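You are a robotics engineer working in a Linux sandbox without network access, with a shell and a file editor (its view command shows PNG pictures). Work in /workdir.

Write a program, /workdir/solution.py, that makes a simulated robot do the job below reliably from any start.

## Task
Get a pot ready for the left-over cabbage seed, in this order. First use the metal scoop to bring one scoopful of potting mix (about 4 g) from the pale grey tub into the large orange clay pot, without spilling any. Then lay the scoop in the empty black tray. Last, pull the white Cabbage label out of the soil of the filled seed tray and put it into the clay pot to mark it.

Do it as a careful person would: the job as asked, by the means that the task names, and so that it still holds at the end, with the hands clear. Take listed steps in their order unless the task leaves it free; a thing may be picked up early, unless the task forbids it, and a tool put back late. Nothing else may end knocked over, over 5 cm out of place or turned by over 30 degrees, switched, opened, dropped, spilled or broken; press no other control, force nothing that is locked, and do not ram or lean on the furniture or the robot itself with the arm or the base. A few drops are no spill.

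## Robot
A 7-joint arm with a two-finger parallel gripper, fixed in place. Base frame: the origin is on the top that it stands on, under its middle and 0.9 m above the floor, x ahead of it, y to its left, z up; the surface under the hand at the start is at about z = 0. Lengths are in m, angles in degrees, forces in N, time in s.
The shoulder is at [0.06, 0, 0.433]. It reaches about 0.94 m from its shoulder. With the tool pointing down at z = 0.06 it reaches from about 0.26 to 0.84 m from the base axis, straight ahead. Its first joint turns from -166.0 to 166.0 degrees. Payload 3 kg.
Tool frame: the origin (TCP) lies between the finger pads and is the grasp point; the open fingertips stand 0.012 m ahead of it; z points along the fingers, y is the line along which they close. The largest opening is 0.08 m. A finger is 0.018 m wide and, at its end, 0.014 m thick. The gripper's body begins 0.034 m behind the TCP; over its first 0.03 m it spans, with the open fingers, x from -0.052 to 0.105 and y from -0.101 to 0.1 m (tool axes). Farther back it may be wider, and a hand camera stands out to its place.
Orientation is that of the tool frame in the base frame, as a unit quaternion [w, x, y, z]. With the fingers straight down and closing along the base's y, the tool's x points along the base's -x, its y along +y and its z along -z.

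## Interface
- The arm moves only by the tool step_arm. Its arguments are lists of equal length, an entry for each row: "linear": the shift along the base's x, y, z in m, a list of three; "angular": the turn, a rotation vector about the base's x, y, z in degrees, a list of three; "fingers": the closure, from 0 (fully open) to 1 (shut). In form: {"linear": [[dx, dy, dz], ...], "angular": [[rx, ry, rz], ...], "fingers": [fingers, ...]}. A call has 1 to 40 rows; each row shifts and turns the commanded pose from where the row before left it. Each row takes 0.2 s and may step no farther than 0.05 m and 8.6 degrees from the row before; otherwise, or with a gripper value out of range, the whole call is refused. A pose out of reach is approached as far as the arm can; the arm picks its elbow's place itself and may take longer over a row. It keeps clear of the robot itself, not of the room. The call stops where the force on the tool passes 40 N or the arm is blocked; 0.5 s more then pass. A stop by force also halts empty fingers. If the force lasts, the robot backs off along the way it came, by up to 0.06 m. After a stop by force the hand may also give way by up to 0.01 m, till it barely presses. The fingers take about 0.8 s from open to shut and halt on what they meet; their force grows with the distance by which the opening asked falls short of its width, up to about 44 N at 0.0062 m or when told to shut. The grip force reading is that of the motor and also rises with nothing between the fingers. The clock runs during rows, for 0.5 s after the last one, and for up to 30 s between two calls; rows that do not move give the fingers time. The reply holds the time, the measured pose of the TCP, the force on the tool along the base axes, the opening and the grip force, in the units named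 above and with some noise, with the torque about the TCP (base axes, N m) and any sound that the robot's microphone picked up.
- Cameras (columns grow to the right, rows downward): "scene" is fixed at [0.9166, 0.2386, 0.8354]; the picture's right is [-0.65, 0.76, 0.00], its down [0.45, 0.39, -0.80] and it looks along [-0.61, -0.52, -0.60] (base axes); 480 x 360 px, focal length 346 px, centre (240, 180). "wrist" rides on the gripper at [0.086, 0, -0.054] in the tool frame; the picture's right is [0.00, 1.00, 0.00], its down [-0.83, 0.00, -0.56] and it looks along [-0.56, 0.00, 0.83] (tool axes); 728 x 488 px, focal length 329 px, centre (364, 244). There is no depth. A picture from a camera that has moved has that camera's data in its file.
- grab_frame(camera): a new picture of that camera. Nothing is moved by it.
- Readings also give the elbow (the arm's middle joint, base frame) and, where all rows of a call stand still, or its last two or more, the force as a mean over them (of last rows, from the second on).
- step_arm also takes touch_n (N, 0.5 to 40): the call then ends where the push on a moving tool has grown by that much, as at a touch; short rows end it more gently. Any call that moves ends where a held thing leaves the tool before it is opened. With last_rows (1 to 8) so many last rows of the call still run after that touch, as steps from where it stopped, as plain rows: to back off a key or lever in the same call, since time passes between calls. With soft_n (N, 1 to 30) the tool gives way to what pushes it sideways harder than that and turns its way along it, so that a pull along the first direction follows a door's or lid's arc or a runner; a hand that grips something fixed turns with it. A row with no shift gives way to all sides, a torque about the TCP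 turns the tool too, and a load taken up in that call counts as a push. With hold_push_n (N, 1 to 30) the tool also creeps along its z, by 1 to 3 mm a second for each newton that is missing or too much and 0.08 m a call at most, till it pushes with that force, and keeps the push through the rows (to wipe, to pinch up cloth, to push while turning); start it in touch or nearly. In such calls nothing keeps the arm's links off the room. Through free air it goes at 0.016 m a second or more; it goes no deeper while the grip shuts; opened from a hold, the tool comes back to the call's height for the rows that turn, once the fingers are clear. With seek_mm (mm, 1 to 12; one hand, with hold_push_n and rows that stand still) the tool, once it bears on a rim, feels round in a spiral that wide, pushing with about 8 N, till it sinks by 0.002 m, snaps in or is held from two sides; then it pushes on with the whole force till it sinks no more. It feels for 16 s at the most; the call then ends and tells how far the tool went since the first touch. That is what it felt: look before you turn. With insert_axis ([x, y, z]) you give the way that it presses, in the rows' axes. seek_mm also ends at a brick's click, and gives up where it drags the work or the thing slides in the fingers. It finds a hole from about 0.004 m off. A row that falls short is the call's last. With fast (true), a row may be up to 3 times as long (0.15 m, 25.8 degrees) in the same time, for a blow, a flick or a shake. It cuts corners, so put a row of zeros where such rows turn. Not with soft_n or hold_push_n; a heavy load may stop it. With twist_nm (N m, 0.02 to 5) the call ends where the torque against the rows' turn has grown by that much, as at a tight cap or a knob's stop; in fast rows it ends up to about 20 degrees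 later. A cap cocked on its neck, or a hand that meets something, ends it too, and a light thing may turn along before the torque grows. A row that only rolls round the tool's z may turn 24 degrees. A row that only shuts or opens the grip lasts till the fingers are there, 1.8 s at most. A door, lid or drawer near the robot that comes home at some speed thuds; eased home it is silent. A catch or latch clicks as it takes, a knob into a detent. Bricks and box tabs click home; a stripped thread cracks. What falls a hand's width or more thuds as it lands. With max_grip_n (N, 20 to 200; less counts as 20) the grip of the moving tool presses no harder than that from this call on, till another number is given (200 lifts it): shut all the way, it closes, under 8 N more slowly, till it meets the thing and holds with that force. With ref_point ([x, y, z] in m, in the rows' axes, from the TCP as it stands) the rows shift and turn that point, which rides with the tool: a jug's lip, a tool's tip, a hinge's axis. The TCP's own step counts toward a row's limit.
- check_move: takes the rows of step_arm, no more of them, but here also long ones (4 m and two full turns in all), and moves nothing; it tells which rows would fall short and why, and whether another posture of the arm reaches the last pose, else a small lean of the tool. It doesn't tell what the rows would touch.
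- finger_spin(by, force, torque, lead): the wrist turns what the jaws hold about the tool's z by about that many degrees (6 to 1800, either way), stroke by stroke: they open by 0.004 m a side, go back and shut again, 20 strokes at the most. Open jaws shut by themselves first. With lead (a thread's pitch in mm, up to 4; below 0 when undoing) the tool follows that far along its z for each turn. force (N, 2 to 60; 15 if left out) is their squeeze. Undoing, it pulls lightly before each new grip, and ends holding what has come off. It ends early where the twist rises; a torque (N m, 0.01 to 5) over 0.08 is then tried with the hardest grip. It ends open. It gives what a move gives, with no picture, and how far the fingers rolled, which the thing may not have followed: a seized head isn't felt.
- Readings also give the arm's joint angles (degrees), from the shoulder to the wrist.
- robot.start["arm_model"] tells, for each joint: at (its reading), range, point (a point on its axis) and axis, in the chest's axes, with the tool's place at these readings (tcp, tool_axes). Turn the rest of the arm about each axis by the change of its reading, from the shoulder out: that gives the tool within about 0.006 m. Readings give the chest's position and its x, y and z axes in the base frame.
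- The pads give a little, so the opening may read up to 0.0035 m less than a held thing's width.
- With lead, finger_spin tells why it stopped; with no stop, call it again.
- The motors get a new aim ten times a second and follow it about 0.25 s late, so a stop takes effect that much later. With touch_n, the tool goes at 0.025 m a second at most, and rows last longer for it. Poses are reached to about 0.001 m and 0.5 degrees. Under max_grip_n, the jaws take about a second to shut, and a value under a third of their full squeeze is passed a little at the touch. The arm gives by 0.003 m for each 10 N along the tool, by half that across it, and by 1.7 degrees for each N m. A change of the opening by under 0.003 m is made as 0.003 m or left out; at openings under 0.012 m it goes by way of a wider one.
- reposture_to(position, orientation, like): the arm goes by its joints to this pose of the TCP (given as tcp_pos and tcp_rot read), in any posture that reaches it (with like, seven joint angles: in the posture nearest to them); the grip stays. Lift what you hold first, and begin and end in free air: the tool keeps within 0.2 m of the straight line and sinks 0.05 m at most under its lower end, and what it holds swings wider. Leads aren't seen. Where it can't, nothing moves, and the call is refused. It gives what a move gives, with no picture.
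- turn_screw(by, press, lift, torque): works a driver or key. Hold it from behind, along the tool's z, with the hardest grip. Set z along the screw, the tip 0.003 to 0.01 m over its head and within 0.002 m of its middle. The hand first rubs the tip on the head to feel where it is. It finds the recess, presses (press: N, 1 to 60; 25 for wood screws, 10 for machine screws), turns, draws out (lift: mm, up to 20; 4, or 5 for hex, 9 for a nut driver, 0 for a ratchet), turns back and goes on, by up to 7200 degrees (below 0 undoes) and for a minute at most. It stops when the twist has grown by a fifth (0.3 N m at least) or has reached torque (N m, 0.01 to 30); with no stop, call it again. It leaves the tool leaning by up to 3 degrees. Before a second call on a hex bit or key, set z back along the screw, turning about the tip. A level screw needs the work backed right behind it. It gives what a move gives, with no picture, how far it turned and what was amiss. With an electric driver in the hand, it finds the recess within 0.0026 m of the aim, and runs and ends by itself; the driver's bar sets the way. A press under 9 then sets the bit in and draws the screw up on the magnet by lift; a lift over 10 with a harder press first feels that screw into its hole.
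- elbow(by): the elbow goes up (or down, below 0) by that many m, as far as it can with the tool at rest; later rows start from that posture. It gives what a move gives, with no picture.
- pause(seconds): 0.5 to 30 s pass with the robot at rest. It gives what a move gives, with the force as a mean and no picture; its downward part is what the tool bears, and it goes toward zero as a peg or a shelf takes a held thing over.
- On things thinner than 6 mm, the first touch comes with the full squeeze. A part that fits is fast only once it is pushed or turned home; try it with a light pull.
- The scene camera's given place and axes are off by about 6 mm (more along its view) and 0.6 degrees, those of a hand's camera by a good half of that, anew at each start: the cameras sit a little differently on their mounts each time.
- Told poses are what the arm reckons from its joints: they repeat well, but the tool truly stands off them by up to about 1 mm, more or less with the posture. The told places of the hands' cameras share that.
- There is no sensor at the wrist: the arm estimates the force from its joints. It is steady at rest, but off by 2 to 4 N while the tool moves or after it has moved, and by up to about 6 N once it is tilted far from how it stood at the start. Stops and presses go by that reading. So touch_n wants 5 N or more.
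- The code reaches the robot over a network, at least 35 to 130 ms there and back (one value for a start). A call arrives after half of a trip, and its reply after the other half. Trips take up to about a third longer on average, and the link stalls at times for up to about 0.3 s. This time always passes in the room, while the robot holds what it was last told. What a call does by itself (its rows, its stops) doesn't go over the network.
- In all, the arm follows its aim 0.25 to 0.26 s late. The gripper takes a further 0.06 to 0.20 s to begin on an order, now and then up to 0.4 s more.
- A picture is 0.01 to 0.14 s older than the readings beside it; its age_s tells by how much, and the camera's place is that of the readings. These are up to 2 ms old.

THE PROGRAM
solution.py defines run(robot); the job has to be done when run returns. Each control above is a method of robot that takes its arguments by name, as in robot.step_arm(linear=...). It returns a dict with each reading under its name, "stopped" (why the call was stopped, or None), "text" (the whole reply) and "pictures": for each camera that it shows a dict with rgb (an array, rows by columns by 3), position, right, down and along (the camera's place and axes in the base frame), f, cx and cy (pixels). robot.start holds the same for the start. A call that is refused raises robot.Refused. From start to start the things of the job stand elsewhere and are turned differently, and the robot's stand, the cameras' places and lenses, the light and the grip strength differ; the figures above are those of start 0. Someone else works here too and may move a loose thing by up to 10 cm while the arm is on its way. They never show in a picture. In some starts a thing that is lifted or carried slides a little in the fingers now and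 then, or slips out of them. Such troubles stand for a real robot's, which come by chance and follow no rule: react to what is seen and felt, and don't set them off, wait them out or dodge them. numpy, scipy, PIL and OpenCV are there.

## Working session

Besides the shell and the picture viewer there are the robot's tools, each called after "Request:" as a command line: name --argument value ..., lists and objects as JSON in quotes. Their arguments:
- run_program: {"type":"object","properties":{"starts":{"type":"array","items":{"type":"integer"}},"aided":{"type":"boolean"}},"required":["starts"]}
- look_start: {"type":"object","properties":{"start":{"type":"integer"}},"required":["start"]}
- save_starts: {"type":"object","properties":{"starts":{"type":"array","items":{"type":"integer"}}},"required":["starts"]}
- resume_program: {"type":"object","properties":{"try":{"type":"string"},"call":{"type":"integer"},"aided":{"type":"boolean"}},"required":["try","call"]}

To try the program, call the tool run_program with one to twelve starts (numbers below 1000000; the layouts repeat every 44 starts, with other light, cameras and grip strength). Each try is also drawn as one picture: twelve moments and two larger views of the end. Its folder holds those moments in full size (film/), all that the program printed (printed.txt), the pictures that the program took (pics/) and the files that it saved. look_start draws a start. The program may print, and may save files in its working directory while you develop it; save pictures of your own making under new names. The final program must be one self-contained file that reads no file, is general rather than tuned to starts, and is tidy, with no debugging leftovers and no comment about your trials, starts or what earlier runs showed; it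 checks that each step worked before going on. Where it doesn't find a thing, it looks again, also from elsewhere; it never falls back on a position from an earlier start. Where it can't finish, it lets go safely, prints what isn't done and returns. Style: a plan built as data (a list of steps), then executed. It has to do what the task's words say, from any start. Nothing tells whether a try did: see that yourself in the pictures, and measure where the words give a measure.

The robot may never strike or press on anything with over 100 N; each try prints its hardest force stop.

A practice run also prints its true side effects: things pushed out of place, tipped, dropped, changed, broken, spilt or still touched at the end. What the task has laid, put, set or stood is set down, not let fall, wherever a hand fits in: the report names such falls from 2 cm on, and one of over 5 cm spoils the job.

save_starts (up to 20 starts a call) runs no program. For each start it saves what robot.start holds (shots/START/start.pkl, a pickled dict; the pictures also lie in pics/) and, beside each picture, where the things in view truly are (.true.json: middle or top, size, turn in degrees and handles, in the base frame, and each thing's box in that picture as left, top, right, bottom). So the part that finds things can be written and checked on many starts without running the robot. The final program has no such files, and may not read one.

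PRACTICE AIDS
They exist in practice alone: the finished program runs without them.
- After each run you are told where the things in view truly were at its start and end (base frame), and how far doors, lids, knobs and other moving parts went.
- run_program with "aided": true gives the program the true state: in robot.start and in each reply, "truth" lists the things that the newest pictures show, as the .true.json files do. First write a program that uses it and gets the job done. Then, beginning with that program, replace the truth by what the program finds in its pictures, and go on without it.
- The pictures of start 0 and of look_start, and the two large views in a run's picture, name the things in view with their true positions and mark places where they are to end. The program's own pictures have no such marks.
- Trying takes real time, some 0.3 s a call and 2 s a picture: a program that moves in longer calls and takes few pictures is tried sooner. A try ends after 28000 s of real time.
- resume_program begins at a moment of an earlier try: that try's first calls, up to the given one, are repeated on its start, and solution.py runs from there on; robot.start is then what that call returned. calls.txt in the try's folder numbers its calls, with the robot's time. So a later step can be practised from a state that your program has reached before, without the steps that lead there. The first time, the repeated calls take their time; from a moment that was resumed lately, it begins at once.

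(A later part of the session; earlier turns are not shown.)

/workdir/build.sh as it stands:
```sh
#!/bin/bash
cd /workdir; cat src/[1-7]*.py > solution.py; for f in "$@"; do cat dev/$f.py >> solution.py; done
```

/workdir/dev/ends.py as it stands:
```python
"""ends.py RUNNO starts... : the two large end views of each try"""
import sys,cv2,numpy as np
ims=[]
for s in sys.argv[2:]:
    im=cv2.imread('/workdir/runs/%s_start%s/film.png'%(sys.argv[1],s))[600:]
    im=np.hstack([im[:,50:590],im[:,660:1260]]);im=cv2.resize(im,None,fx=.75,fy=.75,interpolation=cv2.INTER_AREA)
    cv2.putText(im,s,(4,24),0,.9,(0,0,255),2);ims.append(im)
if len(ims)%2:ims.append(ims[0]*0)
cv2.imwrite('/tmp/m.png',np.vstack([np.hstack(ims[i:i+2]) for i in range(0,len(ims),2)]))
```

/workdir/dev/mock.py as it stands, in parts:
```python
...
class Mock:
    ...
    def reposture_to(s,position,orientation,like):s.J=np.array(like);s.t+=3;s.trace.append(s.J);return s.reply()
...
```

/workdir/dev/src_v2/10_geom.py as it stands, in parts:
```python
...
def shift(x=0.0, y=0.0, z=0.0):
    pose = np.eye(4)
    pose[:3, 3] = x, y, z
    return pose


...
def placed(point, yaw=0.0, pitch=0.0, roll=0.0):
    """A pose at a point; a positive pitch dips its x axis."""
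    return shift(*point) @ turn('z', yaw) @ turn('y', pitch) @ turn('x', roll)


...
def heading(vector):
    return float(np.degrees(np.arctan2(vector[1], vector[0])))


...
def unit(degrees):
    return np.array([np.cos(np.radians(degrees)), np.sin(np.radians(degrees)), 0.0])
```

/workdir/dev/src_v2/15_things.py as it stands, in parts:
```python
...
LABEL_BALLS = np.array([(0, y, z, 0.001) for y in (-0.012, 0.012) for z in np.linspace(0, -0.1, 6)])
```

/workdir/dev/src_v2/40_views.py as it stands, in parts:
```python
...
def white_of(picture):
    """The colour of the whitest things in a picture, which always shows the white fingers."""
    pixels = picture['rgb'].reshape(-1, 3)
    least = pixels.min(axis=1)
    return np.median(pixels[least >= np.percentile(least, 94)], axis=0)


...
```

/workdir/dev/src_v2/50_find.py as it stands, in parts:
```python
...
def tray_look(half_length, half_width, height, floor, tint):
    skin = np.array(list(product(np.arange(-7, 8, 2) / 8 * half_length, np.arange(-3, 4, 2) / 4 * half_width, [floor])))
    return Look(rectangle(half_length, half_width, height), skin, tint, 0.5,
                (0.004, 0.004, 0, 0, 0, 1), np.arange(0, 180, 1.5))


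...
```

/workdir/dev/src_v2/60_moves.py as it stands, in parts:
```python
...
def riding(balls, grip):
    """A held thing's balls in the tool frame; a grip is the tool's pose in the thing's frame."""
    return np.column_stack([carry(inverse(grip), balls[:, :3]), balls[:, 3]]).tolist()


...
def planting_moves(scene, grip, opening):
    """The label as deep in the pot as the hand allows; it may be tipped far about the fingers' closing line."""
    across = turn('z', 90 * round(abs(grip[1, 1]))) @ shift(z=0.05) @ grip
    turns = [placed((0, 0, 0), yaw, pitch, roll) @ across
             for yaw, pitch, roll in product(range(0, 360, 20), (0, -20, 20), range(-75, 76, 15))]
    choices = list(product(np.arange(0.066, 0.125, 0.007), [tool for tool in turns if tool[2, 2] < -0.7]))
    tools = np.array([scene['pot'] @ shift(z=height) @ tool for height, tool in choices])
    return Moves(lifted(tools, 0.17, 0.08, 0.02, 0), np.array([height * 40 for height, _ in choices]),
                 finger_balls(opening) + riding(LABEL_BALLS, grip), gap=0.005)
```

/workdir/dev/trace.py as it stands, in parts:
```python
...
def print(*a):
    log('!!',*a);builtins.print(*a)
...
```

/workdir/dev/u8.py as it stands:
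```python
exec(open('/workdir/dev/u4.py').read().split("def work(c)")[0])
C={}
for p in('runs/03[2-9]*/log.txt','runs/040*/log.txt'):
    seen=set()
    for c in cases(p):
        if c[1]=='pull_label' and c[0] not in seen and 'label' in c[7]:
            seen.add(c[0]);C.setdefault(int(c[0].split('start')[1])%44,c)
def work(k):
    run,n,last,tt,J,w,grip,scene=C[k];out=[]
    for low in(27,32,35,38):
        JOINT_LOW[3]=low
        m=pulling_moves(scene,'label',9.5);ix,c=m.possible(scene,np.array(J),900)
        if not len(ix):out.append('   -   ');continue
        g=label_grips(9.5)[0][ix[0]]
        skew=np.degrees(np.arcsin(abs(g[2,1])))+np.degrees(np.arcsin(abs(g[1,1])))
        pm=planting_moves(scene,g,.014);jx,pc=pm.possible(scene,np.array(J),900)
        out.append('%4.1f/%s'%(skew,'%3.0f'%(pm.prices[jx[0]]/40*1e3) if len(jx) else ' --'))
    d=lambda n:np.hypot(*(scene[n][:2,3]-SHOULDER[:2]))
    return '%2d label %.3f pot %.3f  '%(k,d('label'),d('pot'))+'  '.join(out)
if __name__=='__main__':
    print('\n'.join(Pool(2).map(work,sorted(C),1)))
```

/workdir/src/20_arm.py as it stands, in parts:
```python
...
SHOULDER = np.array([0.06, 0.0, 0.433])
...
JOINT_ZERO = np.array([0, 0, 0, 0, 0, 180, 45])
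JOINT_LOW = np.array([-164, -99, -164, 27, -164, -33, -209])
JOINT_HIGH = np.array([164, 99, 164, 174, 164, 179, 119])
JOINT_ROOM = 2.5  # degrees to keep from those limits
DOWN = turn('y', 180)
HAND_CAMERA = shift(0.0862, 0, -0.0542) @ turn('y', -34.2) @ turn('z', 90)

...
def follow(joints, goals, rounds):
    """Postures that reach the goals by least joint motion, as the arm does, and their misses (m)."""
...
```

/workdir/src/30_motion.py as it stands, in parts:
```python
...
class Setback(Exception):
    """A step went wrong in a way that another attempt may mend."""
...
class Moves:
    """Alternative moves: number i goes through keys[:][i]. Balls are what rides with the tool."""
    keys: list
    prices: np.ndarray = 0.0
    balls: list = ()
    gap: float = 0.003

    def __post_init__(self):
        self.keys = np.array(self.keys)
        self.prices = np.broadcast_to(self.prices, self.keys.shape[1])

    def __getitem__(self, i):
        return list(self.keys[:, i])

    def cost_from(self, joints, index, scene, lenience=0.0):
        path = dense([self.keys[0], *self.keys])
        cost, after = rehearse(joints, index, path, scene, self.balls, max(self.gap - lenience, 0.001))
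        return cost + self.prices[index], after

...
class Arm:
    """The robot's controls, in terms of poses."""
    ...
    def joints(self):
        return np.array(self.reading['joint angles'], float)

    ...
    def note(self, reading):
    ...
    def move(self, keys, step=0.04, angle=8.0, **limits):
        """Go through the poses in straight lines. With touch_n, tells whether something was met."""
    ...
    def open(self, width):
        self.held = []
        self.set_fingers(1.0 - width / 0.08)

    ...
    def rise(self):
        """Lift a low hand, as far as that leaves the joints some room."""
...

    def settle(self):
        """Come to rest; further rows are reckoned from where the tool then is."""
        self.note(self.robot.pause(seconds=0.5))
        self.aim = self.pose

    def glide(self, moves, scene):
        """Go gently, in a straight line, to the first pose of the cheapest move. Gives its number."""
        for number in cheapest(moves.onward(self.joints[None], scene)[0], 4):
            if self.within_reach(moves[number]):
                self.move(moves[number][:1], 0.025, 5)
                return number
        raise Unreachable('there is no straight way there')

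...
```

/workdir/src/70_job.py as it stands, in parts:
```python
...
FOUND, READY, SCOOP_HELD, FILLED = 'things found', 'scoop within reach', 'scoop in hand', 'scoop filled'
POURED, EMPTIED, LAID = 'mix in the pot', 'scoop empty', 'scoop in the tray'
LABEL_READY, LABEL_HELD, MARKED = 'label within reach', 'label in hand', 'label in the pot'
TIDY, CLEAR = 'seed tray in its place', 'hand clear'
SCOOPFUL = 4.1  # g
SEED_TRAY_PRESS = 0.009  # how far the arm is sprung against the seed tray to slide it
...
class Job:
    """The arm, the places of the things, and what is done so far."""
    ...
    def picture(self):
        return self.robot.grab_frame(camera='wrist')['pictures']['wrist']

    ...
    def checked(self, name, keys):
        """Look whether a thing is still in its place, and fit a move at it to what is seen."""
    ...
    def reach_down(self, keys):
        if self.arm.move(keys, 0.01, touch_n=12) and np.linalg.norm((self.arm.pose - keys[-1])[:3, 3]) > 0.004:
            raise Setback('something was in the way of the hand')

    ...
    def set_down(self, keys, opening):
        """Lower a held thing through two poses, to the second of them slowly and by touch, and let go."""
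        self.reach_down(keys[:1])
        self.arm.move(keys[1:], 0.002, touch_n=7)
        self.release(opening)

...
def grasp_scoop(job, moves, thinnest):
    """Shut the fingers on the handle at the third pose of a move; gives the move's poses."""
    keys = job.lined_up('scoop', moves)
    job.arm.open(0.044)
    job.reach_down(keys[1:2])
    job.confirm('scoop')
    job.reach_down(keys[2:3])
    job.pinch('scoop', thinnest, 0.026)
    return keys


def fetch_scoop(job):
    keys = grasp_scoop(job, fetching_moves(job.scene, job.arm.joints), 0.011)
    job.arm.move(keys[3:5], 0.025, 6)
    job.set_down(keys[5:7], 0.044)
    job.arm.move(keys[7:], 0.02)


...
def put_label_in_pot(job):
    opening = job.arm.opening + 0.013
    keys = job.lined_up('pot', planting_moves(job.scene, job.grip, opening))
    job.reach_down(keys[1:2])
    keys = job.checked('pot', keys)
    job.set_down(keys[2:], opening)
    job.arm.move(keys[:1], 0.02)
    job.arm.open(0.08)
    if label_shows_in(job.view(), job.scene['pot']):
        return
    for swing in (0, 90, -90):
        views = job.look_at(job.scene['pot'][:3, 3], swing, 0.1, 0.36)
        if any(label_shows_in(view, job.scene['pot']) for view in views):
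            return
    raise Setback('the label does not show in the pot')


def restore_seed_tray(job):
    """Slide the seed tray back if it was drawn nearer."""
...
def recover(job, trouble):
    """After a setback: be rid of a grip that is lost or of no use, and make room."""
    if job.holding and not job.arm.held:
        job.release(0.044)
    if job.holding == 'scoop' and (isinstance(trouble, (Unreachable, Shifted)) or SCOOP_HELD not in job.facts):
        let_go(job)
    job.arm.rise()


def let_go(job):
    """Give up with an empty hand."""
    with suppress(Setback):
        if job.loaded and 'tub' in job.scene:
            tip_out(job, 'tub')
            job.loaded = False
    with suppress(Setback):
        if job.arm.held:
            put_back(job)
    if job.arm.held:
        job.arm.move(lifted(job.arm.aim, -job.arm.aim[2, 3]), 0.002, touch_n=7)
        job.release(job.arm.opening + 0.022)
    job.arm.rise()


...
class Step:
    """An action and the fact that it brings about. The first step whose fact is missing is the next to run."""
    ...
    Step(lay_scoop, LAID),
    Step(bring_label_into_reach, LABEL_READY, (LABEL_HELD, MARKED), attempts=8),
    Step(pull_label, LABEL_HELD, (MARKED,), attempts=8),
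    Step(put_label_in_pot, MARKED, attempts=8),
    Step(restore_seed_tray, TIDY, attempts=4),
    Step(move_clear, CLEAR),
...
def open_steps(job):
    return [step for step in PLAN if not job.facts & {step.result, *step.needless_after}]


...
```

```bash
cd /workdir && cp -r src dev/src_v3 && python3 - <<'E'
import re
def sub(f,a,b):
    s=open(f).read();assert s.count(a)==1,(f,a,s.count(a));open(f,'w').write(s.replace(a,b))
sub('src/20_arm.py',"JOINT_LOW = np.array([-164, -99, -164, 27,","JOINT_LOW = np.array([-164, -99, -164, 30,")
sub('src/20_arm.py',"JOINT_ROOM = 2.5  # degrees to keep from those limits\n","JOINT_ROOM = 2.5  # degrees to keep from those limits\nSTRAIGHT_ELBOW = 27  # the fourth joint's reading where the arm is fully stretched\n")
sub('src/30_motion.py',"""    gap: float = 0.003

""","""    gap: float = 0.003
    room: float = JOINT_ROOM

""")
sub('src/30_motion.py',"self.balls, max(self.gap - lenience, 0.001))","self.balls, max(self.gap - lenience, 0.001), self.room)")
sub('src/30_motion.py','''    def settle(self):
''','''    def bend_elbow(self):
        """Rows do not bring back an elbow that has gone past straight; a move by the joints does."""
        goal = shift(*unit(heading(SHOULDER - self.aim[:3, 3])) * 0.03 + [0, 0, 0.03]) @ self.aim
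        quaternion = np.roll(Rotation.from_matrix(goal[:3, :3]).as_quat(), 1)
        like = follow(self.joints[None], goal[None], 12)[0][0]
        self.note(self.robot.reposture_to(position=goal[:3, 3].tolist(), orientation=quaternion.tolist(),
                                          like=like.tolist()))
        self.settle()

    def settle(self):
''')
sub('src/30_motion.py','''Gives its number."""
        index, goals, cost, after = moves.options''','''Gives its number."""
        if self.joints[3] < STRAIGHT_ELBOW:
            self.bend_elbow()
        index, goals, cost, after = moves.options''')
sub('src/50_find.py',"(0.004, 0.004, 0, 0, 0, 1), np.arange(0, 180, 1.5))","(0.002, 0.004, 0, 0, 0, 1), np.arange(0, 180, 1.5))")
sub('src/60_moves.py',"riding(LABEL_BALLS, grip), gap=0.005)","riding(LABEL_BALLS, grip), gap=0.005, room=7)")
sub('src/70_job.py',"""LABEL_READY, LABEL_HELD, MARKED = 'label within reach', 'label in hand', 'label in the pot'
TIDY, CLEAR = 'seed tray in its place', 'hand clear'
""","""LABEL_READY, LABEL_HELD, PLANTED = 'label within reach', 'label in hand', 'label put into the pot'
MARKED, TIDY, CLEAR = 'label seen in the pot', 'seed tray in its place', 'hand clear'
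""")
sub('src/70_job.py',"""    job.reach_down(keys[1:2])
    keys = job.checked('pot', keys)
    job.set_down(keys[2:], opening)
    job.arm.move(keys[:1], 0.02)
    job.arm.open(0.08)
""","""    try:
        job.reach_down(keys[1:2])
        keys = job.checked('pot', keys)
        job.set_down(keys[2:], opening)
        job.arm.move(keys[:1], 0.02)
    finally:
        if not job.arm.held:
            job.facts.add(PLANTED)


def check_label(job):
    job.arm.open(0.08)
""")
sub('src/70_job.py',"""    raise Setback('the label does not show in the pot')""","""    job.facts.discard(PLANTED)
    raise Setback('the label does not show in the pot')""")
sub('src/70_job.py',"""LABEL_READY, (LABEL_HELD, MARKED), attempts=8),
    Step(pull_label, LABEL_HELD, (MARKED,), attempts=8),
    Step(put_label_in_pot, MARKED, attempts=8),
""","""LABEL_READY, (LABEL_HELD, PLANTED), attempts=8),
    Step(pull_label, LABEL_HELD, (PLANTED,), attempts=8),
    Step(put_label_in_pot, PLANTED, attempts=8),
    Step(check_label, MARKED),
""")
sub('src/70_job.py',"""                let_go(job)
            print('Not done:'""","""                let_go(job)
                if FOUND in job.facts:
                    restore_seed_tray(job)
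            print('Not done:'""")
E
sed -i 's/for low in(27,32,35,38)/for low in(29,30,31)/' dev/u8.py; python3 dev/u8.py | awk '{print}' | grep -E -- "-" | cut -c1-70
cat > dev/exp11.py <<'E'


def run(robot):
    job = Job.__new__(Job)
    job.robot, job.arm = robot, Arm(robot)
    job.white = white_of(job.picture()); job.mount = np.eye(4)
    job.scene = {'tub': shift(.573, .196), 'pot': shift(.9123, .2323), 'tray': placed((.60, -.06, 0), 0),
       'seed tray': placed((.4037, .5205, 0), 9.2), 'green pot': shift(.95, .05)}
    job.facts = {FOUND, POURED, EMPTIED, LAID, PLANTED}
    job.holding, job.grip, job.taken_at, job.loaded = None, np.eye(4), None, False
    job.lip_height, job.digs, job.label, job.jams = 0.027, 0, 'label', 0
    job.seed_tray_home, job.slides = np.array([.4258, .5431, 0]), 1
    job.arm.rise()
    for step in open_steps(job):
        step.action(job)
    print('Done.')
E
./build.sh trace exp11; grep -n "seed tray \[" runs/040_start2010/log.txt | cut -c1-100
```

```text
 5 label 0.876 pot 0.841   9.5/ 80     -        -   
 8 label 0.888 pot 0.749   9.5/ 87   9.5/ 87     -   
12 label 0.870 pot 0.877     -        -        -   
19 label 0.877 pot 0.892     -        -        -   
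25 label 0.863 pot 0.883   9.5/101   9.5/101     -   
29 label 0.877 pot 0.877   9.5/101     -        -   
31 label 0.863 pot 0.844   9.5/ 80   9.5/ 80     -   
40 label 0.890 pot 0.860     -        -        -   
21: found seed tray [0.4358 0.5495 0.0000 y9.2 p-0.0 r0.0] e0.81 t0.98 s1.32
140: found seed tray [0.4337 0.5502 0.0000 y9.1 p-0.0 r0.0] e0.88 t0.96 s1.00
175: found seed tray [0.4346 0.5516 0.0000 y8.9 p-0.0 r0.0] e0.86 t0.98 s0.67
200: fitted seed tray [0.4341 0.5511 0.0000 y9.4 p-0.0 r0.0] e0.76 t0.96 s0.36 moved 0.7
210: found seed tray [0.4258 0.5431 0.0000 y9.1 p-0.0 r0.0] e0.95 t0.97 s0.91
235: fitted seed tray [0.4246 0.5416 0.0000 y9.1 p-0.0 r0.0] e0.80 t0.97 s0.30 moved 2.0
245: found seed tray [0.4037 0.5205 -0.0000 y9.2 p-0.0 r-0.0] e0.91 t0.98 s0.92
297: found seed tray [0.9477 0.2963 0.0000 y99.9 p-0.0 r0.0] e0.53 t0.47 s0.47
298: found seed tray [0.9477 0.2963 0.0000 y99.9 p-0.0 r0.0] e0.53 t0.47 s0.47
299: found seed tray [0.9477 0.2963 0.0000 y99.9 p-0.0 r0.0] e0.53 t0.47 s0.47
300: found seed tray [0.9477 0.2963 0.0000 y99.9 p-0.0 r0.0] e0.53 t0.47 s0.47
301: found seed tray [0.9477 0.2963 0.0000 y99.9 p-0.0 r0.0] e0.53 t0.47 s0.47
302: found seed tray [0.9477 0.2963 0.0000 y99.9 p-0.0 r0.0] e0.53 t0.47 s0.47
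303: found seed tray [0.9477 0.2963 0.0000 y99.9 p-0.0 r0.0] e0.53 t0.47 s0.47
308: found seed tray [0.9477 0.2962 0.0000 y100.0 p-0.0 r0.0] e0.52 t0.46 s0.47
309: found seed tray [0.9477 0.2962 0.0000 y100.0 p-0.0 r0.0] e0.52 t0.46 s0.47
310: found seed tray [0.9477 0.2962 0.0000 y100.0 p-0.0 r0.0] e0.52 t0.46 s0.47
311: found seed tray [0.9477 0.2962 0.0000 y100.0 p-0.0 r0.0] e0.52 t0.46 s0.47
312: found seed tray [0.9477 0.2962 0.0000 y100.0 p-0.0 r0.0] e0.52 t0.46 s0.47
313: found seed tray [0.9477 0.2962 0.0000 y100.0 p-0.0 r0.0] e0.52 t0.46 s0.47
314: found seed tray [0.9477 0.2962 0.0000 y100.0 p-0.0 r0.0] e0.52 t0.46 s0.47
319: found seed tray [0.9477 0.2960 0.0000 y100.0 p-0.0 r0.0] e0.53 t0.46 s0.47
320: found seed tray [0.9477 0.2960 0.0000 y100.0 p-0.0 r0.0] e0.53 t0.46 s0.47
321: found seed tray [0.9477 0.2960 0.0000 y100.0 p-0.0 r0.0] e0.53 t0.46 s0.47
322: found seed tray [0.9477 0.2960 0.0000 y100.0 p-0.0 r0.0] e0.53 t0.46 s0.47
323: found seed tray [0.9477 0.2960 0.0000 y100.0 p-0.0 r0.0] e0.53 t0.46 s0.47
324: found seed tray [0.9477 0.2960 0.0000 y100.0 p-0.0 r0.0] e0.53 t0.46 s0.47
325: found seed tray [0.9477 0.2960 0.0000 y100.0 p-0.0 r0.0] e0.53 t0.46 s0.47
```

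Request:
resume_program --try "040_start2010" --call 284

```text
start 2010: the program crashed; ended at 375 s after 2 calls; force stops 0; side effects: none; picture: runs/041_start2010/film.png
truly, at the start (base frame, m): potting scoop middle [0.341, 0.233, 0.021], turned -121.0 degrees; potting mix tub middle [0.573, 0.196, 0.056], turned -16.0 degrees; clay plant pot middle [0.91, 0.234, 0.07], turned -154.0 degrees; spare flat middle [0.6, -0.06, 0.029], turned 0.0 degrees; cabbage label middle [0.662, 0.635, 0.09], turned 9.0 degrees
truly, at the end (base frame, m): potting scoop middle [0.496, -0.067, 0.025], turned 0.0 degrees; potting mix tub middle [0.573, 0.196, 0.056], turned -16.0 degrees; clay plant pot middle [0.91, 0.234, 0.07], turned -154.0 degrees; spare flat middle [0.6, -0.06, 0.029], turned 0.0 degrees; cabbage label middle [0.912, 0.232, 0.035], turned 12.0 degrees; green plant pot middle [0.95, 0.05, 0.044], turned 0.0 degrees; watering wand middle [1.139, 0.213, 0.058], turned 0.0 degrees; wand valve middle [1.106, 0.497, 0.054], turned to -0.0 degrees (shut 0.0, open 90.0); black plastic lid middle [1.29, 0.234, 0.007], turned 0.0 degrees
truly, parts that move: wand valve turns from 0 (shut) to 90 (open) degrees: -0 at the start, -0 to -0 on the way, -0 at the end
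Traceback (most recent call last):
  File "solution.py", line 1693, in run
    job.arm.rise()
    ~~~~~~~~~~~~^^
  File "solution.py", line 470, in rise
    self.move([top], 0.02)
    ~~~~~~~~~^^^^^^^^^^^^^
  File "solution.py", line 448, in move
    raise Setback('the arm fell short of its aim')
<run_path>.Setback: the arm fell short of its aim
```

```bash
cd /workdir && python3 - <<'E'
s=open('dev/exp11.py').read().replace("    job.arm.rise()\n","    with suppress(Setback):\n        job.arm.rise()\n").replace("[.4258, .5431, 0]","[.4346, .5516, 0]")
open('dev/exp11.py','w').write(s)
E
./build.sh trace exp11; sed -n 176,212p runs/040_start2010/log.txt | grep -v PIC | cut -c1-140 | tail -16
```

```text
 fitted label [0.6631 0.6368 0.1416 y15.1 p2.2 r0.3] e1.06 t0.99 s3.00 moved 0.9
## slide seed tray t 250.8 lip 0.0270
   t 254.2 [0.4344, 0.5519, 0.204] [52.0, 37.3, 4.3, 99.6, -4.0, 43.4, -10.6] F [0.5, 0.0, 0.6] w 0.0229  
   t 255.5 [0.4346, 0.5519, 0.204] [51.9, 37.3, 4.4, 99.6, -3.9, 43.5, -10.7] F [0.5, 0.0, 0.8] w 0.0229  
 fitted seed tray [0.4341 0.5511 0.0000 y9.4 p-0.0 r0.0] e0.76 t0.96 s0.36 moved 0.7
   t 256.9 [0.4346, 0.5519, 0.204] [51.9, 37.3, 4.4, 99.6, -3.9, 43.5, -10.7] F [0.5, 0.0, 0.9] w 0.0  
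   t 261.5 [0.4338, 0.551, 0.1055] [51.9, 48.5, 4.2, 96.8, -5.1, 34.9, -10.6] F [1.0, -1.0, 0.8] w 0.0  
   t 263.8 [0.4337, 0.5511, 0.0944] [51.9, 50.0, 4.1, 96.1, -5.3, 34.1, -10.5] F [0.3, -0.2, 0.6] w 0.0 stopped in row 8: the force on the t
   t 266.2 [0.4114, 0.5256, 0.0945] [52.1, 45.6, 4.0, 105.5, -5.7, 28.3, -9.6] F [10.2, 7.8, 12.1] w 0.0  
   t 268.1 [0.4067, 0.5214, 0.204] [50.5, 31.4, 6.1, 110.2, -4.7, 38.5, -10.1] F [1.6, 0.9, -0.2] w 0.0  
   t 269.3 [0.4067, 0.5216, 0.2039] [50.5, 31.5, 6.1, 110.2, -4.7, 38.5, -10.1] F [1.6, 0.9, -0.1] w 0.0439  
   t 272.1 [0.3891, 0.495, 0.4746] [51.8, 17.5, 5.5, 86.4, -1.6, 92.0, 0.9] F [0.8, 0.1, -0.8] w 0.0439  
   t 273.3 [0.3892, 0.4952, 0.4741] [51.8, 17.7, 5.5, 86.3, -1.5, 92.1, 0.9] F [0.9, 0.2, -0.7] w 0.0439  
 found seed tray [0.4258 0.5431 0.0000 y9.1 p-0.0 r0.0] e0.95 t0.97 s0.91
   t 276.3 [0.4946, 0.5298, 0.3396] [54.5, 25.5, -3.7, 98.7, -2.4, 49.3, 31.3] F [-0.5, -1.3, 1.6] w 0.0439  
   t 277.5 [0.4944, 0.5299, 0.3396] [54.6, 25.5, -3.7, 98.8, -2.5, 49.2, 31.3] F [-0.7, -1.0, 1.6] w 0.0439  
```

Request:
resume_program --try "040_start2010" --call 284

```text
start 2010: the program ran to its end; ended at 409 s after 24 calls; force stops 0; side effects: none; picture: runs/042_start2010/film.png
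truly, at the start (base frame, m): potting scoop middle [0.341, 0.233, 0.021], turned -121.0 degrees; potting mix tub middle [0.573, 0.196, 0.056], turned -16.0 degrees; clay plant pot middle [0.91, 0.234, 0.07], turned -154.0 degrees; spare flat middle [0.6, -0.06, 0.029], turned 0.0 degrees; cabbage label middle [0.662, 0.635, 0.09], turned 9.0 degrees
truly, at the end (base frame, m): potting scoop middle [0.496, -0.067, 0.025], turned 0.0 degrees; potting mix tub middle [0.573, 0.196, 0.056], turned -16.0 degrees; clay plant pot middle [0.91, 0.234, 0.07], turned -154.0 degrees; spare flat middle [0.6, -0.06, 0.029], turned 0.0 degrees; cabbage cell insert middle [0.434, 0.552, 0.043], turned 9.0 degrees
truly, parts that move: wand valve turns from 0 (shut) to 90 (open) degrees: -0 at the start, -0 to -0 on the way, -0 at the end
Done.
```

```bash
cd /workdir && grep -v PIC runs/042_start2010/log.txt | cut -c1-150; grep -n "seed tray\|slide" runs/040_start2010/log.txt | head -3; sed -n 150,174p runs/040_start2010/log.txt | grep -v PIC | cut -c1-150
```

```text
   t 375.2 [0.9128, 0.233, 0.2439] [18.1, 91.6, -37.7, 6.1, 35.1, 54.1, 5.5] F [-1.6, 0.8, 0.3] w 0.0141  
## check_label  t 375.2 lip 0.0270
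   t 376.7 [0.9128, 0.233, 0.244] [18.1, 91.6, -37.6, 6.1, 35.0, 54.1, 5.4] F [-1.6, 0.8, 0.2] w 0.08  
   t 377.8 [0.9128, 0.233, 0.244] [18.1, 91.6, -37.6, 6.1, 35.0, 54.1, 5.4] F [-1.5, 0.8, 0.3] w 0.08  
 label shows True
## restore_seed_tray  t 377.8 lip 0.0270
## slide seed tray t 377.8 lip 0.0270
   t 380.6 [0.8837, 0.2252, 0.2737] [38.4, 62.1, -36.1, 64.8, 42.4, 34.0, -12.8] F [-0.2, 0.5, 0.8] w 0.08  
   t 381.7 [0.8837, 0.2251, 0.274] [38.4, 62.1, -36.1, 64.7, 42.4, 34.1, -12.7] F [-0.2, 0.8, 1.0] w 0.08  
   t 387.7 [0.4038, 0.5206, 0.2037] [75.2, 32.8, -19.4, 110.4, 16.3, 39.4, -63.1] F [0.4, -1.0, 0.5] w 0.08  
   t 389.0 [0.4038, 0.5205, 0.204] [75.2, 32.7, -19.4, 110.4, 16.4, 39.5, -63.0] F [0.6, -1.0, 0.3] w 0.08  
 fitted seed tray [0.4042 0.5198 0.0000 y8.1 p-0.0 r0.0] e0.86 t0.97 s0.29 moved 0.8
   t 390.8 [0.4038, 0.5205, 0.204] [75.2, 32.7, -19.4, 110.4, 16.4, 39.5, -63.0] F [0.6, -1.0, 0.3] w 0.0  
   t 395.4 [0.4045, 0.5191, 0.1054] [71.8, 44.7, -15.1, 107.0, 20.8, 31.1, -65.5] F [0.0, -0.7, 0.6] w 0.0  
   t 397.7 [0.4048, 0.5201, 0.0944] [71.3, 46.1, -14.4, 106.2, 20.8, 30.4, -65.6] F [0.2, 0.1, 0.5] w 0.0 stopped in row 8: the force on the tool chan
   t 400.4 [0.4345, 0.5508, 0.0945] [69.2, 51.3, -14.4, 95.5, 19.4, 35.6, -63.9] F [-7.8, -8.8, 19.4] w 0.0  
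   t 402.2 [0.4348, 0.5497, 0.2044] [71.8, 38.4, -17.9, 99.9, 15.9, 44.1, -62.1] F [1.3, 1.5, -1.0] w 0.0  
   t 403.6 [0.435, 0.5498, 0.2043] [71.8, 38.5, -17.9, 99.9, 15.9, 44.1, -62.0] F [1.2, 1.5, -1.0] w 0.0443  
   t 404.9 [0.435, 0.5497, 0.2042] [71.8, 38.5, -17.9, 99.9, 15.9, 44.1, -62.0] F [1.3, 1.5, -0.9] w 0.08  
   t 408.0 [0.3775, 0.5315, 0.4722] [87.3, 20.4, -27.5, 87.1, -8.2, 85.2, -36.8] F [-1.7, -0.3, 0.1] w 0.08  
   t 409.3 [0.3775, 0.5316, 0.4719] [87.3, 20.5, -27.5, 87.0, -8.2, 85.2, -36.9] F [-1.8, -0.3, 0.2] w 0.08  
 found seed tray [0.4361 0.5494 0.0000 y8.5 p-0.0 r0.0] e0.77 t0.96 s1.00
## move_clear  t 409.3 lip 0.0270
!! Done.
21: found seed tray [0.4358 0.5495 0.0000 y9.2 p-0.0 r0.0] e0.81 t0.98 s1.32
140: found seed tray [0.4337 0.5502 0.0000 y9.1 p-0.0 r0.0] e0.88 t0.96 s1.00
175: found seed tray [0.4346 0.5516 0.0000 y8.9 p-0.0 r0.0] e0.86 t0.98 s0.67
   t 198.0 [0.6264, 0.5522, 0.2531] [40.2, 44.7, 5.1, 90.5, 10.4, 14.4, -95.9] F [-0.4, -0.1, 0.0] w 0.0403  
   t 199.3 [0.6262, 0.5524, 0.2533] [40.3, 44.7, 5.1, 90.4, 10.4, 14.5, -95.8] F [-0.5, -0.1, 0.0] w 0.0403  
 found label [0.6623 0.6356 0.1420 y13.4 p-0.0 r0.0] e0.99 t0.99 s3.00
 fitted label [0.6631 0.6355 0.1411 y13.1 p1.6 r0.4] e1.05 t0.99 s3.00 moved 1.1
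## pull_label  t 199.3 lip 0.0270
   t 208.9 [0.6487, 0.6277, 0.1782] [37.6, 73.2, 7.7, 49.7, 65.7, 43.3, 69.2] F [1.0, -1.2, -3.2] w 0.0403  
   t 210.0 [0.6656, 0.6237, 0.1961] [36.1, 73.5, 8.7, 47.7, 67.8, 43.9, 77.1] F [1.0, -0.4, -3.5] w 0.0403  
   t 211.3 [0.6657, 0.6237, 0.1964] [36.1, 73.5, 8.7, 47.8, 67.8, 43.9, 77.0] F [0.8, -0.6, -3.3] w 0.0403  
 fitted label [0.6632 0.6338 0.1411 y14.4 p1.6 r5.2] e0.89 t0.98 s1.00 moved 1.7
   t 212.5 [0.6656, 0.6237, 0.1964] [36.1, 73.1, 8.9, 48.4, 68.1, 43.2, 76.8] F [0.6, -1.2, -2.9] w 0.0262  
   t 215.5 [0.6658, 0.6233, 0.1374] [37.1, 86.2, 8.7, 33.2, 65.7, 45.1, 79.8] F [1.7, -0.8, -0.8] w 0.0262  
   t 216.7 [0.6646, 0.6237, 0.1374] [37.2, 86.2, 8.6, 33.2, 65.4, 45.3, 79.5] F [-2.3, -2.9, -0.4] w 0.0008  
   t 218.1 [0.6651, 0.624, 0.1479] [36.7, 83.2, 9.2, 37.2, 66.1, 44.6, 77.9] F [-0.6, -1.1, 1.7] w 0.0008 stopped in row 3: the force on the tool chan
   t 219.0 [0.6659, 0.6242, 0.1477] [36.8, 83.7, 9.0, 36.3, 65.8, 44.8, 78.7] F [-2.2, -1.7, 1.2] w 0.0008  
   t 220.7 [0.6654, 0.6245, 0.1451] [36.8, 84.3, 9.2, 35.6, 65.7, 44.7, 78.7] F [-2.7, -1.1, -3.0] w 0.0008 stopped in row 5: the force on the tool ch
   t 222.7 [0.6649, 0.6245, 0.1454] [36.8, 84.4, 9.2, 35.3, 65.4, 45.1, 78.5] F [0.9, 0.1, -0.6] w 0.0229  
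!! pull_label: the label is wedged in the soil
   t 224.6 [0.6659, 0.6238, 0.2656] [35.0, 64.1, 9.8, 55.4, 65.9, 43.2, 80.9] F [1.4, -1.5, -2.7] w 0.0229  
## bring_label_into_reach  t 224.6 lip 0.0270
   t 228.8 [0.4381, 0.4894, 0.4719] [42.2, 17.9, 5.5, 87.9, 15.5, 85.2, 33.2] F [2.2, 1.5, -3.3] w 0.0229  
   t 230.1 [0.4381, 0.4893, 0.4718] [42.2, 18.0, 5.5, 87.9, 15.6, 85.3, 33.2] F [2.4, 1.6, -2.4] w 0.0229  
```

```bash
cd /workdir && ./build.sh trace && python3 -c "import ast;ast.parse(open('solution.py').read())" && awk 'length>120' src/*.py
```

```text
(no output)
```

Request:
run_program --starts '[3085,3136,3187,3241,3296,3330,3348,3402,3455,3501,3563,3566]'

```text
start 3085: the program ran to its end; ended at 655 s after 461 calls; force stops 0; side effects: none; picture: runs/043_start3085/film.png
truly, at the start (base frame, m): potting scoop middle [0.329, 0.274, 0.021], turned 170.0 degrees; potting mix tub middle [0.546, 0.182, 0.056], turned -7.0 degrees; clay plant pot middle [0.856, 0.268, 0.07], turned 53.0 degrees; spare flat middle [0.6, -0.06, 0.029], turned 0.0 degrees; cabbage label middle [0.662, 0.635, 0.09], turned 9.0 degrees; cabbage cell insert middle [0.435, 0.552, 0.043], turned 9.0 degrees; cabbage seed tray middle [0.435, 0.552, 0.029], turned 9.0 degrees
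truly, at the end (base frame, m): potting scoop middle [0.512, -0.065, 0.025], turned 0.0 degrees; potting mix tub middle [0.546, 0.182, 0.056], turned -6.0 degrees; clay plant pot middle [0.856, 0.268, 0.07], turned 53.0 degrees; spare flat middle [0.6, -0.06, 0.029], turned 0.0 degrees; cabbage label middle [0.857, 0.266, 0.035], turned -10.0 degrees; green plant pot middle [0.95, 0.05, 0.044], turned 0.0 degrees
truly, parts that move: wand valve turns from 0 (shut) to 90 (open) degrees: -0 at the start, -0 to -0 on the way, -0 at the end
bring_scoop_into_reach: the fingers missed the scoop
(w 6.7 h 27) (w 3.4 h 29) (w 2.7 h 29) (w 2.3 h 27) (w 0.7 h 26) (w 2.8 h 23) (w 3.7 h 22) pull_label: the label is wedged in the soil
Done.

start 3136: the program ran to its end; ended at 498 s after 354 calls; force stops 0; side effects: none; picture: runs/043_start3136/film.png
truly, at the start (base frame, m): potting scoop middle [0.227, -0.141, 0.021], turned -66.0 degrees; potting mix tub middle [0.544, -0.232, 0.056], turned 34.0 degrees; clay plant pot middle [0.808, -0.449, 0.07], turned 146.0 degrees; spare flat middle [0.453, -0.537, 0.029], turned -45.0 degrees; cabbage label middle [0.988, -0.089, 0.09], turned -36.0 degrees
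truly, at the end (base frame, m): potting scoop middle [0.534, -0.568, 0.025], turned 150.0 degrees; potting mix tub middle [0.544, -0.232, 0.056], turned 34.0 degrees; clay plant pot middle [0.808, -0.449, 0.07], turned 146.0 degrees; spare flat middle [0.453, -0.537, 0.029], turned -45.0 degrees; cabbage label middle [0.805, -0.452, 0.029], turned -95.0 degrees; cabbage cell insert middle [0.766, 0.012, 0.043], turned -36.0 degrees
truly, parts that move: wand valve turns from 0 (shut) to 90 (open) degrees: -0 at the start, -0 to -0 on the way, -0 at the end
(w 6.5 h 27) (w 1.0 h 29) (w 2.3 h 26) (w 3.5 h 25) Done.

start 3187: the program ran to its end; ended at 493 s after 347 calls; force stops 0; side effects: none; picture: runs/043_start3187/film.png
truly, at the start (base frame, m): potting scoop middle [0.264, -0.03, 0.021], turned 98.0 degrees; potting mix tub middle [0.612, 0.21, 0.056], turned -98.0 degrees; clay plant pot middle [0.928, 0.204, 0.07], turned -45.0 degrees; spare flat middle [0.65, -0.11, 0.029], turned 0.0 degrees; cabbage label middle [0.712, 0.585, 0.09], turned 9.0 degrees; cabbage cell insert middle [0.485, 0.502, 0.043], turned 9.0 degrees
truly, at the end (base frame, m): potting scoop middle [0.737, -0.081, 0.025], turned -165.0 degrees; potting mix tub middle [0.612, 0.21, 0.056], turned -98.0 degrees; clay plant pot middle [0.928, 0.204, 0.07], turned -45.0 degrees; spare flat middle [0.65, -0.11, 0.029], turned 0.0 degrees; cabbage label middle [0.952, 0.197, 0.043], turned -17.0 degrees; cabbage cell insert middle [0.484, 0.502, 0.043], turned 9.0 degrees
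truly, parts that move: wand valve turns from 0 (shut) to 90 (open) degrees: -0 at the start, -0 to -0 on the way, -0 at the end
(w 5.0 h 27) (w 2.8 h 28) (w 2.9 h 27) (w 3.9 h 26) Done.

start 3241: the program ran to its end; ended at 413 s after 278 calls; force stops 0; side effects: none; picture: runs/043_start3241/film.png
truly, at the start (base frame, m): potting scoop middle [0.264, 0.276, 0.021], turned 162.0 degrees; potting mix tub middle [0.601, 0.198, 0.056], turned 70.0 degrees; clay plant pot middle [0.907, 0.223, 0.07], turned 70.0 degrees; spare flat middle [0.6, -0.06, 0.029], turned 0.0 degrees; cabbage label middle [0.662, 0.635, 0.09], turned 9.0 degrees
truly, at the end (base frame, m): potting scoop middle [0.515, -0.058, 0.025], turned 0.0 degrees; potting mix tub middle [0.601, 0.198, 0.056], turned 70.0 degrees; clay plant pot middle [0.907, 0.223, 0.07], turned 70.0 degrees; spare flat middle [0.6, -0.06, 0.029], turned 0.0 degrees; cabbage label middle [0.905, 0.223, 0.034], turned 172.0 degrees; green plant pot middle [0.95, 0.05, 0.044], turned 0.0 degrees
truly, parts that move: wand valve turns from 0 (shut) to 90 (open) degrees: -0 at the start, -0 to -0 on the way, -0 at the end
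bring_scoop_into_reach: something was in the way of the hand
(w 6.7 h 27) (w 5.0 h 29) (w 1.5 h 30) (w 4.3 h 28) Done.

start 3296: the program ran to its end; ended at 634 s after 433 calls; force stops 0; side effects: none; picture: runs/043_start3296/film.png
truly, at the start (base frame, m): potting scoop middle [0.358, 0.002, 0.021], turned -109.0 degrees; potting mix tub middle [0.378, -0.467, 0.056], turned 24.0 degrees; clay plant pot middle [0.452, -0.76, 0.07], turned -113.0 degrees; spare flat middle [0.09, -0.45, 0.029], turned -90.0 degrees; cabbage label middle [0.785, -0.512, 0.09], turned -81.0 degrees
truly, at the end (base frame, m): potting scoop middle [0.083, -0.376, 0.025], turned -90.0 degrees; potting mix tub middle [0.378, -0.467, 0.056], turned 24.0 degrees; clay plant pot middle [0.452, -0.76, 0.07], turned -113.0 degrees; spare flat middle [0.09, -0.45, 0.029], turned -90.0 degrees; cabbage label middle [0.456, -0.752, 0.031], turned -1.0 degrees; cabbage cell insert middle [0.7, -0.283, 0.043], turned -81.0 degrees
truly, parts that move: wand valve turns from 0 (shut) to 90 (open) degrees: -0 at the start, -0 to -0 on the way, -0 at the end
survey: not found: pot
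(w 2.4 h 27) (w 2.7 h 25) (w 4.7 h 24) (w 3.4 h 25) (w 3.6 h 24) Done.

start 3330: the program ran to its end; ended at 709 s after 496 calls; force stops 0; side effects: none; picture: runs/043_start3330/film.png
truly, at the start (base frame, m): potting scoop middle [0.341, 0.233, 0.021], turned -121.0 degrees; potting mix tub middle [0.573, 0.196, 0.056], turned -16.0 degrees; clay plant pot middle [0.91, 0.234, 0.07], turned -154.0 degrees; spare flat middle [0.6, -0.06, 0.029], turned 0.0 degrees; cabbage label middle [0.662, 0.635, 0.09], turned 9.0 degrees; cabbage cell insert middle [0.435, 0.552, 0.043], turned 9.0 degrees
truly, at the end (base frame, m): potting scoop middle [0.516, -0.035, 0.025], turned -15.0 degrees; potting mix tub middle [0.571, 0.198, 0.056], turned -15.0 degrees; clay plant pot middle [0.91, 0.234, 0.07], turned -154.0 degrees; spare flat middle [0.6, -0.06, 0.029], turned 0.0 degrees; cabbage label middle [0.907, 0.23, 0.029], turned -173.0 degrees; green plant pot middle [0.95, 0.05, 0.044], turned 0.0 degrees
truly, parts that move: wand valve turns from 0 (shut) to 90 (open) degrees: -0 at the start, -0 to -0 on the way, -0 at the end
(w 5.5 h 27) (w 2.8 h 28) (w 3.2 h 27) (w 1.6 h 26) (w 3.1 h 24) fill_scoop: the scoop has shifted in the fingers
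bring_scoop_into_reach: the way to the scoop has changed
(w 3.0 h 23) (w 4.7 h 22) Done.

start 3348: the program ran to its end; ended at 296 s after 219 calls; force stops 0; side effects: none; picture: runs/043_start3348/film.png
truly, at the start (base frame, m): potting scoop middle [0.317, 0.277, 0.021], turned -120.0 degrees; potting mix tub middle [0.5, 0.27, 0.056], turned 0.0 degrees; clay plant pot middle [0.874, 0.356, 0.07], turned 125.0 degrees; spare flat middle [0.55, -0.01, 0.029], turned 0.0 degrees; cabbage label middle [0.612, 0.685, 0.09], turned 9.0 degrees
truly, at the end (base frame, m): potting scoop middle [0.462, 0.021, 0.025], turned -1.0 degrees; potting mix tub middle [0.5, 0.27, 0.056], turned 0.0 degrees; clay plant pot middle [0.874, 0.356, 0.07], turned 125.0 degrees; spare flat middle [0.55, -0.011, 0.029], turned 0.0 degrees; cabbage label middle [0.877, 0.36, 0.03], turned 99.0 degrees; wand valve middle [1.056, 0.547, 0.054], turned to -0.0 degrees (shut 0.0, open 90.0); green plant pot middle [0.9, 0.1, 0.044], turned 0.0 degrees; watering wand middle [1.089, 0.263, 0.058], turned 0.0 degrees
truly, parts that move: wand valve turns from 0 (shut) to 90 (open) degrees: -0 at the start, -0 to -0 on the way, -0 at the end
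(w 5.6 h 27) (w 3.8 h 28) Done.

start 3402: the program ran to its end; ended at 242 s after 164 calls; force stops 0; side effects: none; picture: runs/043_start3402/film.png
truly, at the start (base frame, m): potting scoop middle [0.23, -0.043, 0.021], turned -117.0 degrees; potting mix tub middle [0.556, -0.253, 0.056], turned 140.0 degrees; clay plant pot middle [0.799, -0.482, 0.07], turned 2.0 degrees; spare flat middle [0.382, -0.467, 0.029], turned -45.0 degrees; cabbage label middle [0.917, -0.018, 0.09], turned -36.0 degrees
truly, at the end (base frame, m): potting scoop middle [0.321, -0.409, 0.025], turned -44.0 degrees; potting mix tub middle [0.556, -0.253, 0.056], turned 140.0 degrees; clay plant pot middle [0.799, -0.482, 0.07], turned 2.0 degrees; spare flat middle [0.381, -0.469, 0.029], turned -44.0 degrees; cabbage label middle [0.804, -0.482, 0.03], turned 47.0 degrees; green plant pot middle [0.707, -0.636, 0.044], turned -45.0 degrees; watering wand middle [0.956, -0.654, 0.058], turned -45.0 degrees; wand valve middle [1.134, -0.43, 0.054], turned to -0.0 degrees (shut 0.0, open 90.0)
truly, parts that move: wand valve turns from 0 (shut) to 90 (open) degrees: -0 at the start, -0 to -0 on the way, -0 at the end
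(w 3.8 h 27) Done.

start 3455: the program ran to its end; ended at 674 s after 479 calls; force stops 0; side effects: none; picture: runs/043_start3455/film.png
truly, at the start (base frame, m): potting scoop middle [0.37, 0.248, 0.021], turned -94.0 degrees; potting mix tub middle [0.593, 0.198, 0.056], turned 109.0 degrees; clay plant pot middle [0.918, 0.221, 0.07], turned -137.0 degrees; spare flat middle [0.6, -0.06, 0.029], turned 0.0 degrees; cabbage label middle [0.662, 0.635, 0.09], turned 9.0 degrees
truly, at the end (base frame, m): potting scoop middle [0.514, -0.036, 0.025], turned -15.0 degrees; potting mix tub middle [0.593, 0.198, 0.056], turned 109.0 degrees; clay plant pot middle [0.918, 0.221, 0.07], turned -137.0 degrees; spare flat middle [0.6, -0.06, 0.029], turned 0.0 degrees; cabbage label middle [0.916, 0.222, 0.036], turned -166.0 degrees; cabbage cell insert middle [0.442, 0.554, 0.043], turned 9.0 degrees
truly, parts that move: wand valve turns from 0 (shut) to 90 (open) degrees: -0 at the start, -0 to -0 on the way, -0 at the end
(w 5.8 h 27) (w 3.4 h 29) (w 3.0 h 28) (w 1.4 h 27) (w 3.9 h 24) pull_label: the label is wedged in the soil
Done.

start 3501: the program ran to its end; ended at 383 s after 282 calls; force stops 0; side effects: none; picture: runs/043_start3501/film.png
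truly, at the start (base frame, m): potting scoop middle [0.464, -0.218, 0.021], turned -123.0 degrees; potting mix tub middle [0.615, -0.33, 0.056], turned 143.0 degrees; clay plant pot middle [0.786, -0.501, 0.07], turned -97.0 degrees; spare flat middle [0.382, -0.537, 0.029], turned -45.0 degrees; cabbage label middle [0.917, -0.089, 0.09], turned -36.0 degrees; cabbage cell insert middle [0.698, 0.012, 0.043], turned -36.0 degrees
truly, at the end (base frame, m): potting scoop middle [0.381, -0.486, 0.025], turned 150.0 degrees; potting mix tub middle [0.615, -0.33, 0.056], turned 143.0 degrees; clay plant pot middle [0.786, -0.501, 0.07], turned -97.0 degrees; spare flat middle [0.382, -0.537, 0.029], turned -45.0 degrees; cabbage cell insert middle [0.703, 0.008, 0.043], turned -36.0 degrees
truly, parts that move: wand valve turns from 0 (shut) to 90 (open) degrees: -0 at the start, -0 to -0 on the way, -0 at the end
(w 6.2 h 27) (w 4.5 h 29) Done.

start 3563: the program ran to its end; ended at 278 s after 202 calls; force stops 0; side effects: none; picture: runs/043_start3563/film.png
truly, at the start (base frame, m): potting scoop middle [0.201, 0.207, 0.021], turned -10.0 degrees; potting mix tub middle [0.426, 0.081, 0.056], turned 122.0 degrees; clay plant pot middle [0.827, -0.313, 0.07], turned 1.0 degrees; spare flat middle [0.382, -0.325, 0.029], turned -45.0 degrees; cabbage label middle [0.917, 0.123, 0.09], turned -36.0 degrees
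truly, at the end (base frame, m): potting scoop middle [0.347, -0.299, 0.025], turned -45.0 degrees; potting mix tub middle [0.426, 0.081, 0.056], turned 122.0 degrees; clay plant pot middle [0.827, -0.313, 0.07], turned 1.0 degrees; spare flat middle [0.382, -0.325, 0.029], turned -45.0 degrees; green plant pot middle [0.707, -0.495, 0.044], turned -45.0 degrees; watering wand middle [0.956, -0.513, 0.058], turned -45.0 degrees
truly, parts that move: wand valve turns from 0 (shut) to 90 (open) degrees: -0 at the start, -0 to -0 on the way, -0 at the end
bring_scoop_into_reach: the scoop was not where it had been
take_scoop: it slipped out of the fingers
(w 3.9 h 27) Done.

start 3566: the program ran to its end; ended at 457 s after 332 calls; force stops 0; side effects: none; picture: runs/043_start3566/film.png
truly, at the start (base frame, m): potting scoop middle [0.328, 0.262, 0.021], turned -38.0 degrees; potting mix tub middle [0.637, 0.194, 0.056], turned -14.0 degrees; clay plant pot middle [0.839, 0.257, 0.07], turned -78.0 degrees; spare flat middle [0.6, -0.06, 0.029], turned 0.0 degrees; cabbage label middle [0.662, 0.635, 0.09], turned 9.0 degrees
truly, at the end (base frame, m): potting scoop middle [0.52, -0.057, 0.025], turned 0.0 degrees; potting mix tub middle [0.637, 0.194, 0.056], turned -13.0 degrees; clay plant pot middle [0.839, 0.257, 0.07], turned -78.0 degrees; spare flat middle [0.6, -0.06, 0.029], turned 0.0 degrees; cabbage label middle [0.842, 0.259, 0.037], turned 84.0 degrees; green plant pot middle [0.95, 0.05, 0.044], turned 0.0 degrees
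truly, parts that move: wand valve turns from 0 (shut) to 90 (open) degrees: -0 at the start, -0 to -0 on the way, -0 at the end
(w 6.9 h 27) (w 2.5 h 30) (w 3.3 h 28) (w 2.3 h 27) (w 4.6 h 26) Done.
```

```bash
cd /workdir && python3 dev/ends.py 043 3085 3136 3187 3241 3296 3330 3348 3402 3455 3501 3563 3566; grep -E "found pot|survey" runs/043_start3296/log.txt | cut -c1-100; grep -B9 "!! bring" runs/043_start3241/log.txt | grep -v PIC | cut -c1-190;  echo; grep -B12 "!! bring" runs/043_start3085/log.txt | grep -v PIC | cut -c1-190; grep -h "label shows" runs/043*/log.txt | sort | uniq -c
```

```text
## survey  t 0.0 lip 0.0270
 found pot [0.4524 -0.7551 0.0000 y0.0 p-0.0 r0.0] e0.36 t0.94 s0.35
 found pot [0.4524 -0.7551 0.0000 y0.0 p-0.0 r0.0] e0.36 t0.94 s0.35
 found pot [0.4524 -0.7551 0.0000 y0.0 p-0.0 r0.0] e0.36 t0.94 s0.35
 found pot [0.4524 -0.7551 0.0000 y0.0 p-0.0 r0.0] e0.36 t0.94 s0.35
 found pot [0.4524 -0.7551 0.0000 y0.0 p-0.0 r0.0] e0.36 t0.94 s0.35
 found pot [0.4524 -0.7551 0.0000 y0.0 p-0.0 r0.0] e0.36 t0.94 s0.35
 found pot [0.4524 -0.7551 0.0000 y0.0 p-0.0 r0.0] e0.36 t0.94 s0.35
!! survey: not found: pot
## survey  t 100.7 lip 0.0270
 found pot [0.4515 -0.7552 0.0000 y0.0 p-0.0 r0.0] e0.65 t0.99 s2.24
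   t 44.5 [0.1929, 0.2997, 0.1352] [25.9, 16.4, 28.7, 157.6, 81.3, 30.7, -13.0] F [0.2, 1.6, 0.5] w 0.0799  
 fitted scoop [0.2448 0.2818 0.0246 y-17.8 p-0.3 r-9.0] e0.82 t0.97 s0.65 moved 0.9
   t 45.9 [0.1929, 0.2996, 0.1351] [25.9, 16.4, 28.7, 157.6, 81.3, 30.7, -13.0] F [0.3, 1.6, 0.5] w 0.0439  
   t 49.2 [0.1938, 0.2988, 0.065] [26.6, 33.7, 26.0, 149.4, 90.1, 24.2, -28.9] F [0.4, 2.4, -1.4] w 0.0439  
   t 50.3 [0.1937, 0.2988, 0.0648] [26.6, 33.7, 26.0, 149.4, 90.2, 24.1, -28.9] F [0.3, 2.4, -1.5] w 0.0439  
 fitted scoop [0.2431 0.2822 0.0246 y-19.8 p-0.3 r-8.3] e0.46 t0.82 s0.43 moved 1.7
   t 52.8 [0.1932, 0.2981, 0.0337] [27.4, 40.5, 24.4, 145.3, 93.0, 22.6, -34.4] F [-0.7, 0.5, 1.7] w 0.0439 stopped in row 4: the force on the tool changed by as much as was asked; the comma
!! bring_scoop_into_reach: something was in the way of the hand

   t 38.6 [0.2516, 0.2844, 0.1359] [45.1, 17.3, 1.4, 150.1, 50.0, 41.6, 8.1] F [1.2, -0.2, -0.7] w 0.0799  
   t 39.8 [0.2515, 0.2844, 0.1357] [45.1, 17.4, 1.4, 150.0, 49.7, 41.7, 8.2] F [1.2, 0.2, -0.8] w 0.0799  
 fitted scoop [0.3067 0.2774 0.0246 y-9.6 p-0.2 r-9.6] e0.83 t0.97 s0.64 moved 3.0
   t 41.0 [0.2515, 0.2844, 0.1357] [45.1, 17.3, 1.4, 150.1, 50.2, 41.6, 8.3] F [1.6, 0.6, -1.2] w 0.0439  
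   t 44.4 [0.2535, 0.287, 0.0649] [43.1, 31.5, 4.4, 143.7, 56.7, 35.5, 0.1] F [1.9, -1.1, -1.5] w 0.0439  
   t 45.4 [0.2534, 0.2869, 0.0649] [43.1, 31.5, 4.4, 143.8, 56.7, 35.5, 0.1] F [1.9, -1.2, -1.3] w 0.0439  
 fitted scoop [0.3044 0.2783 0.0246 y-12.4 p-0.3 r-11.2] e0.33 t0.94 s0.38 moved 2.4
   t 47.7 [0.2534, 0.2862, 0.0258] [41.9, 39.1, 5.7, 139.6, 58.8, 32.7, -3.8] F [2.0, -1.8, -1.5] w 0.0439  
   t 49.3 [0.257, 0.2883, 0.0317] [42.5, 38.0, 4.8, 139.9, 60.4, 33.6, -5.3] F [3.0, 2.8, 17.8] w 0.0079  
   t 50.7 [0.2571, 0.2883, 0.0315] [42.5, 38.0, 4.8, 139.9, 60.4, 33.5, -5.1] F [1.6, 1.2, -0.4] w 0.0331  
!! bring_scoop_into_reach: the fingers missed the scoop
      4  label shows False
     12  label shows True
```

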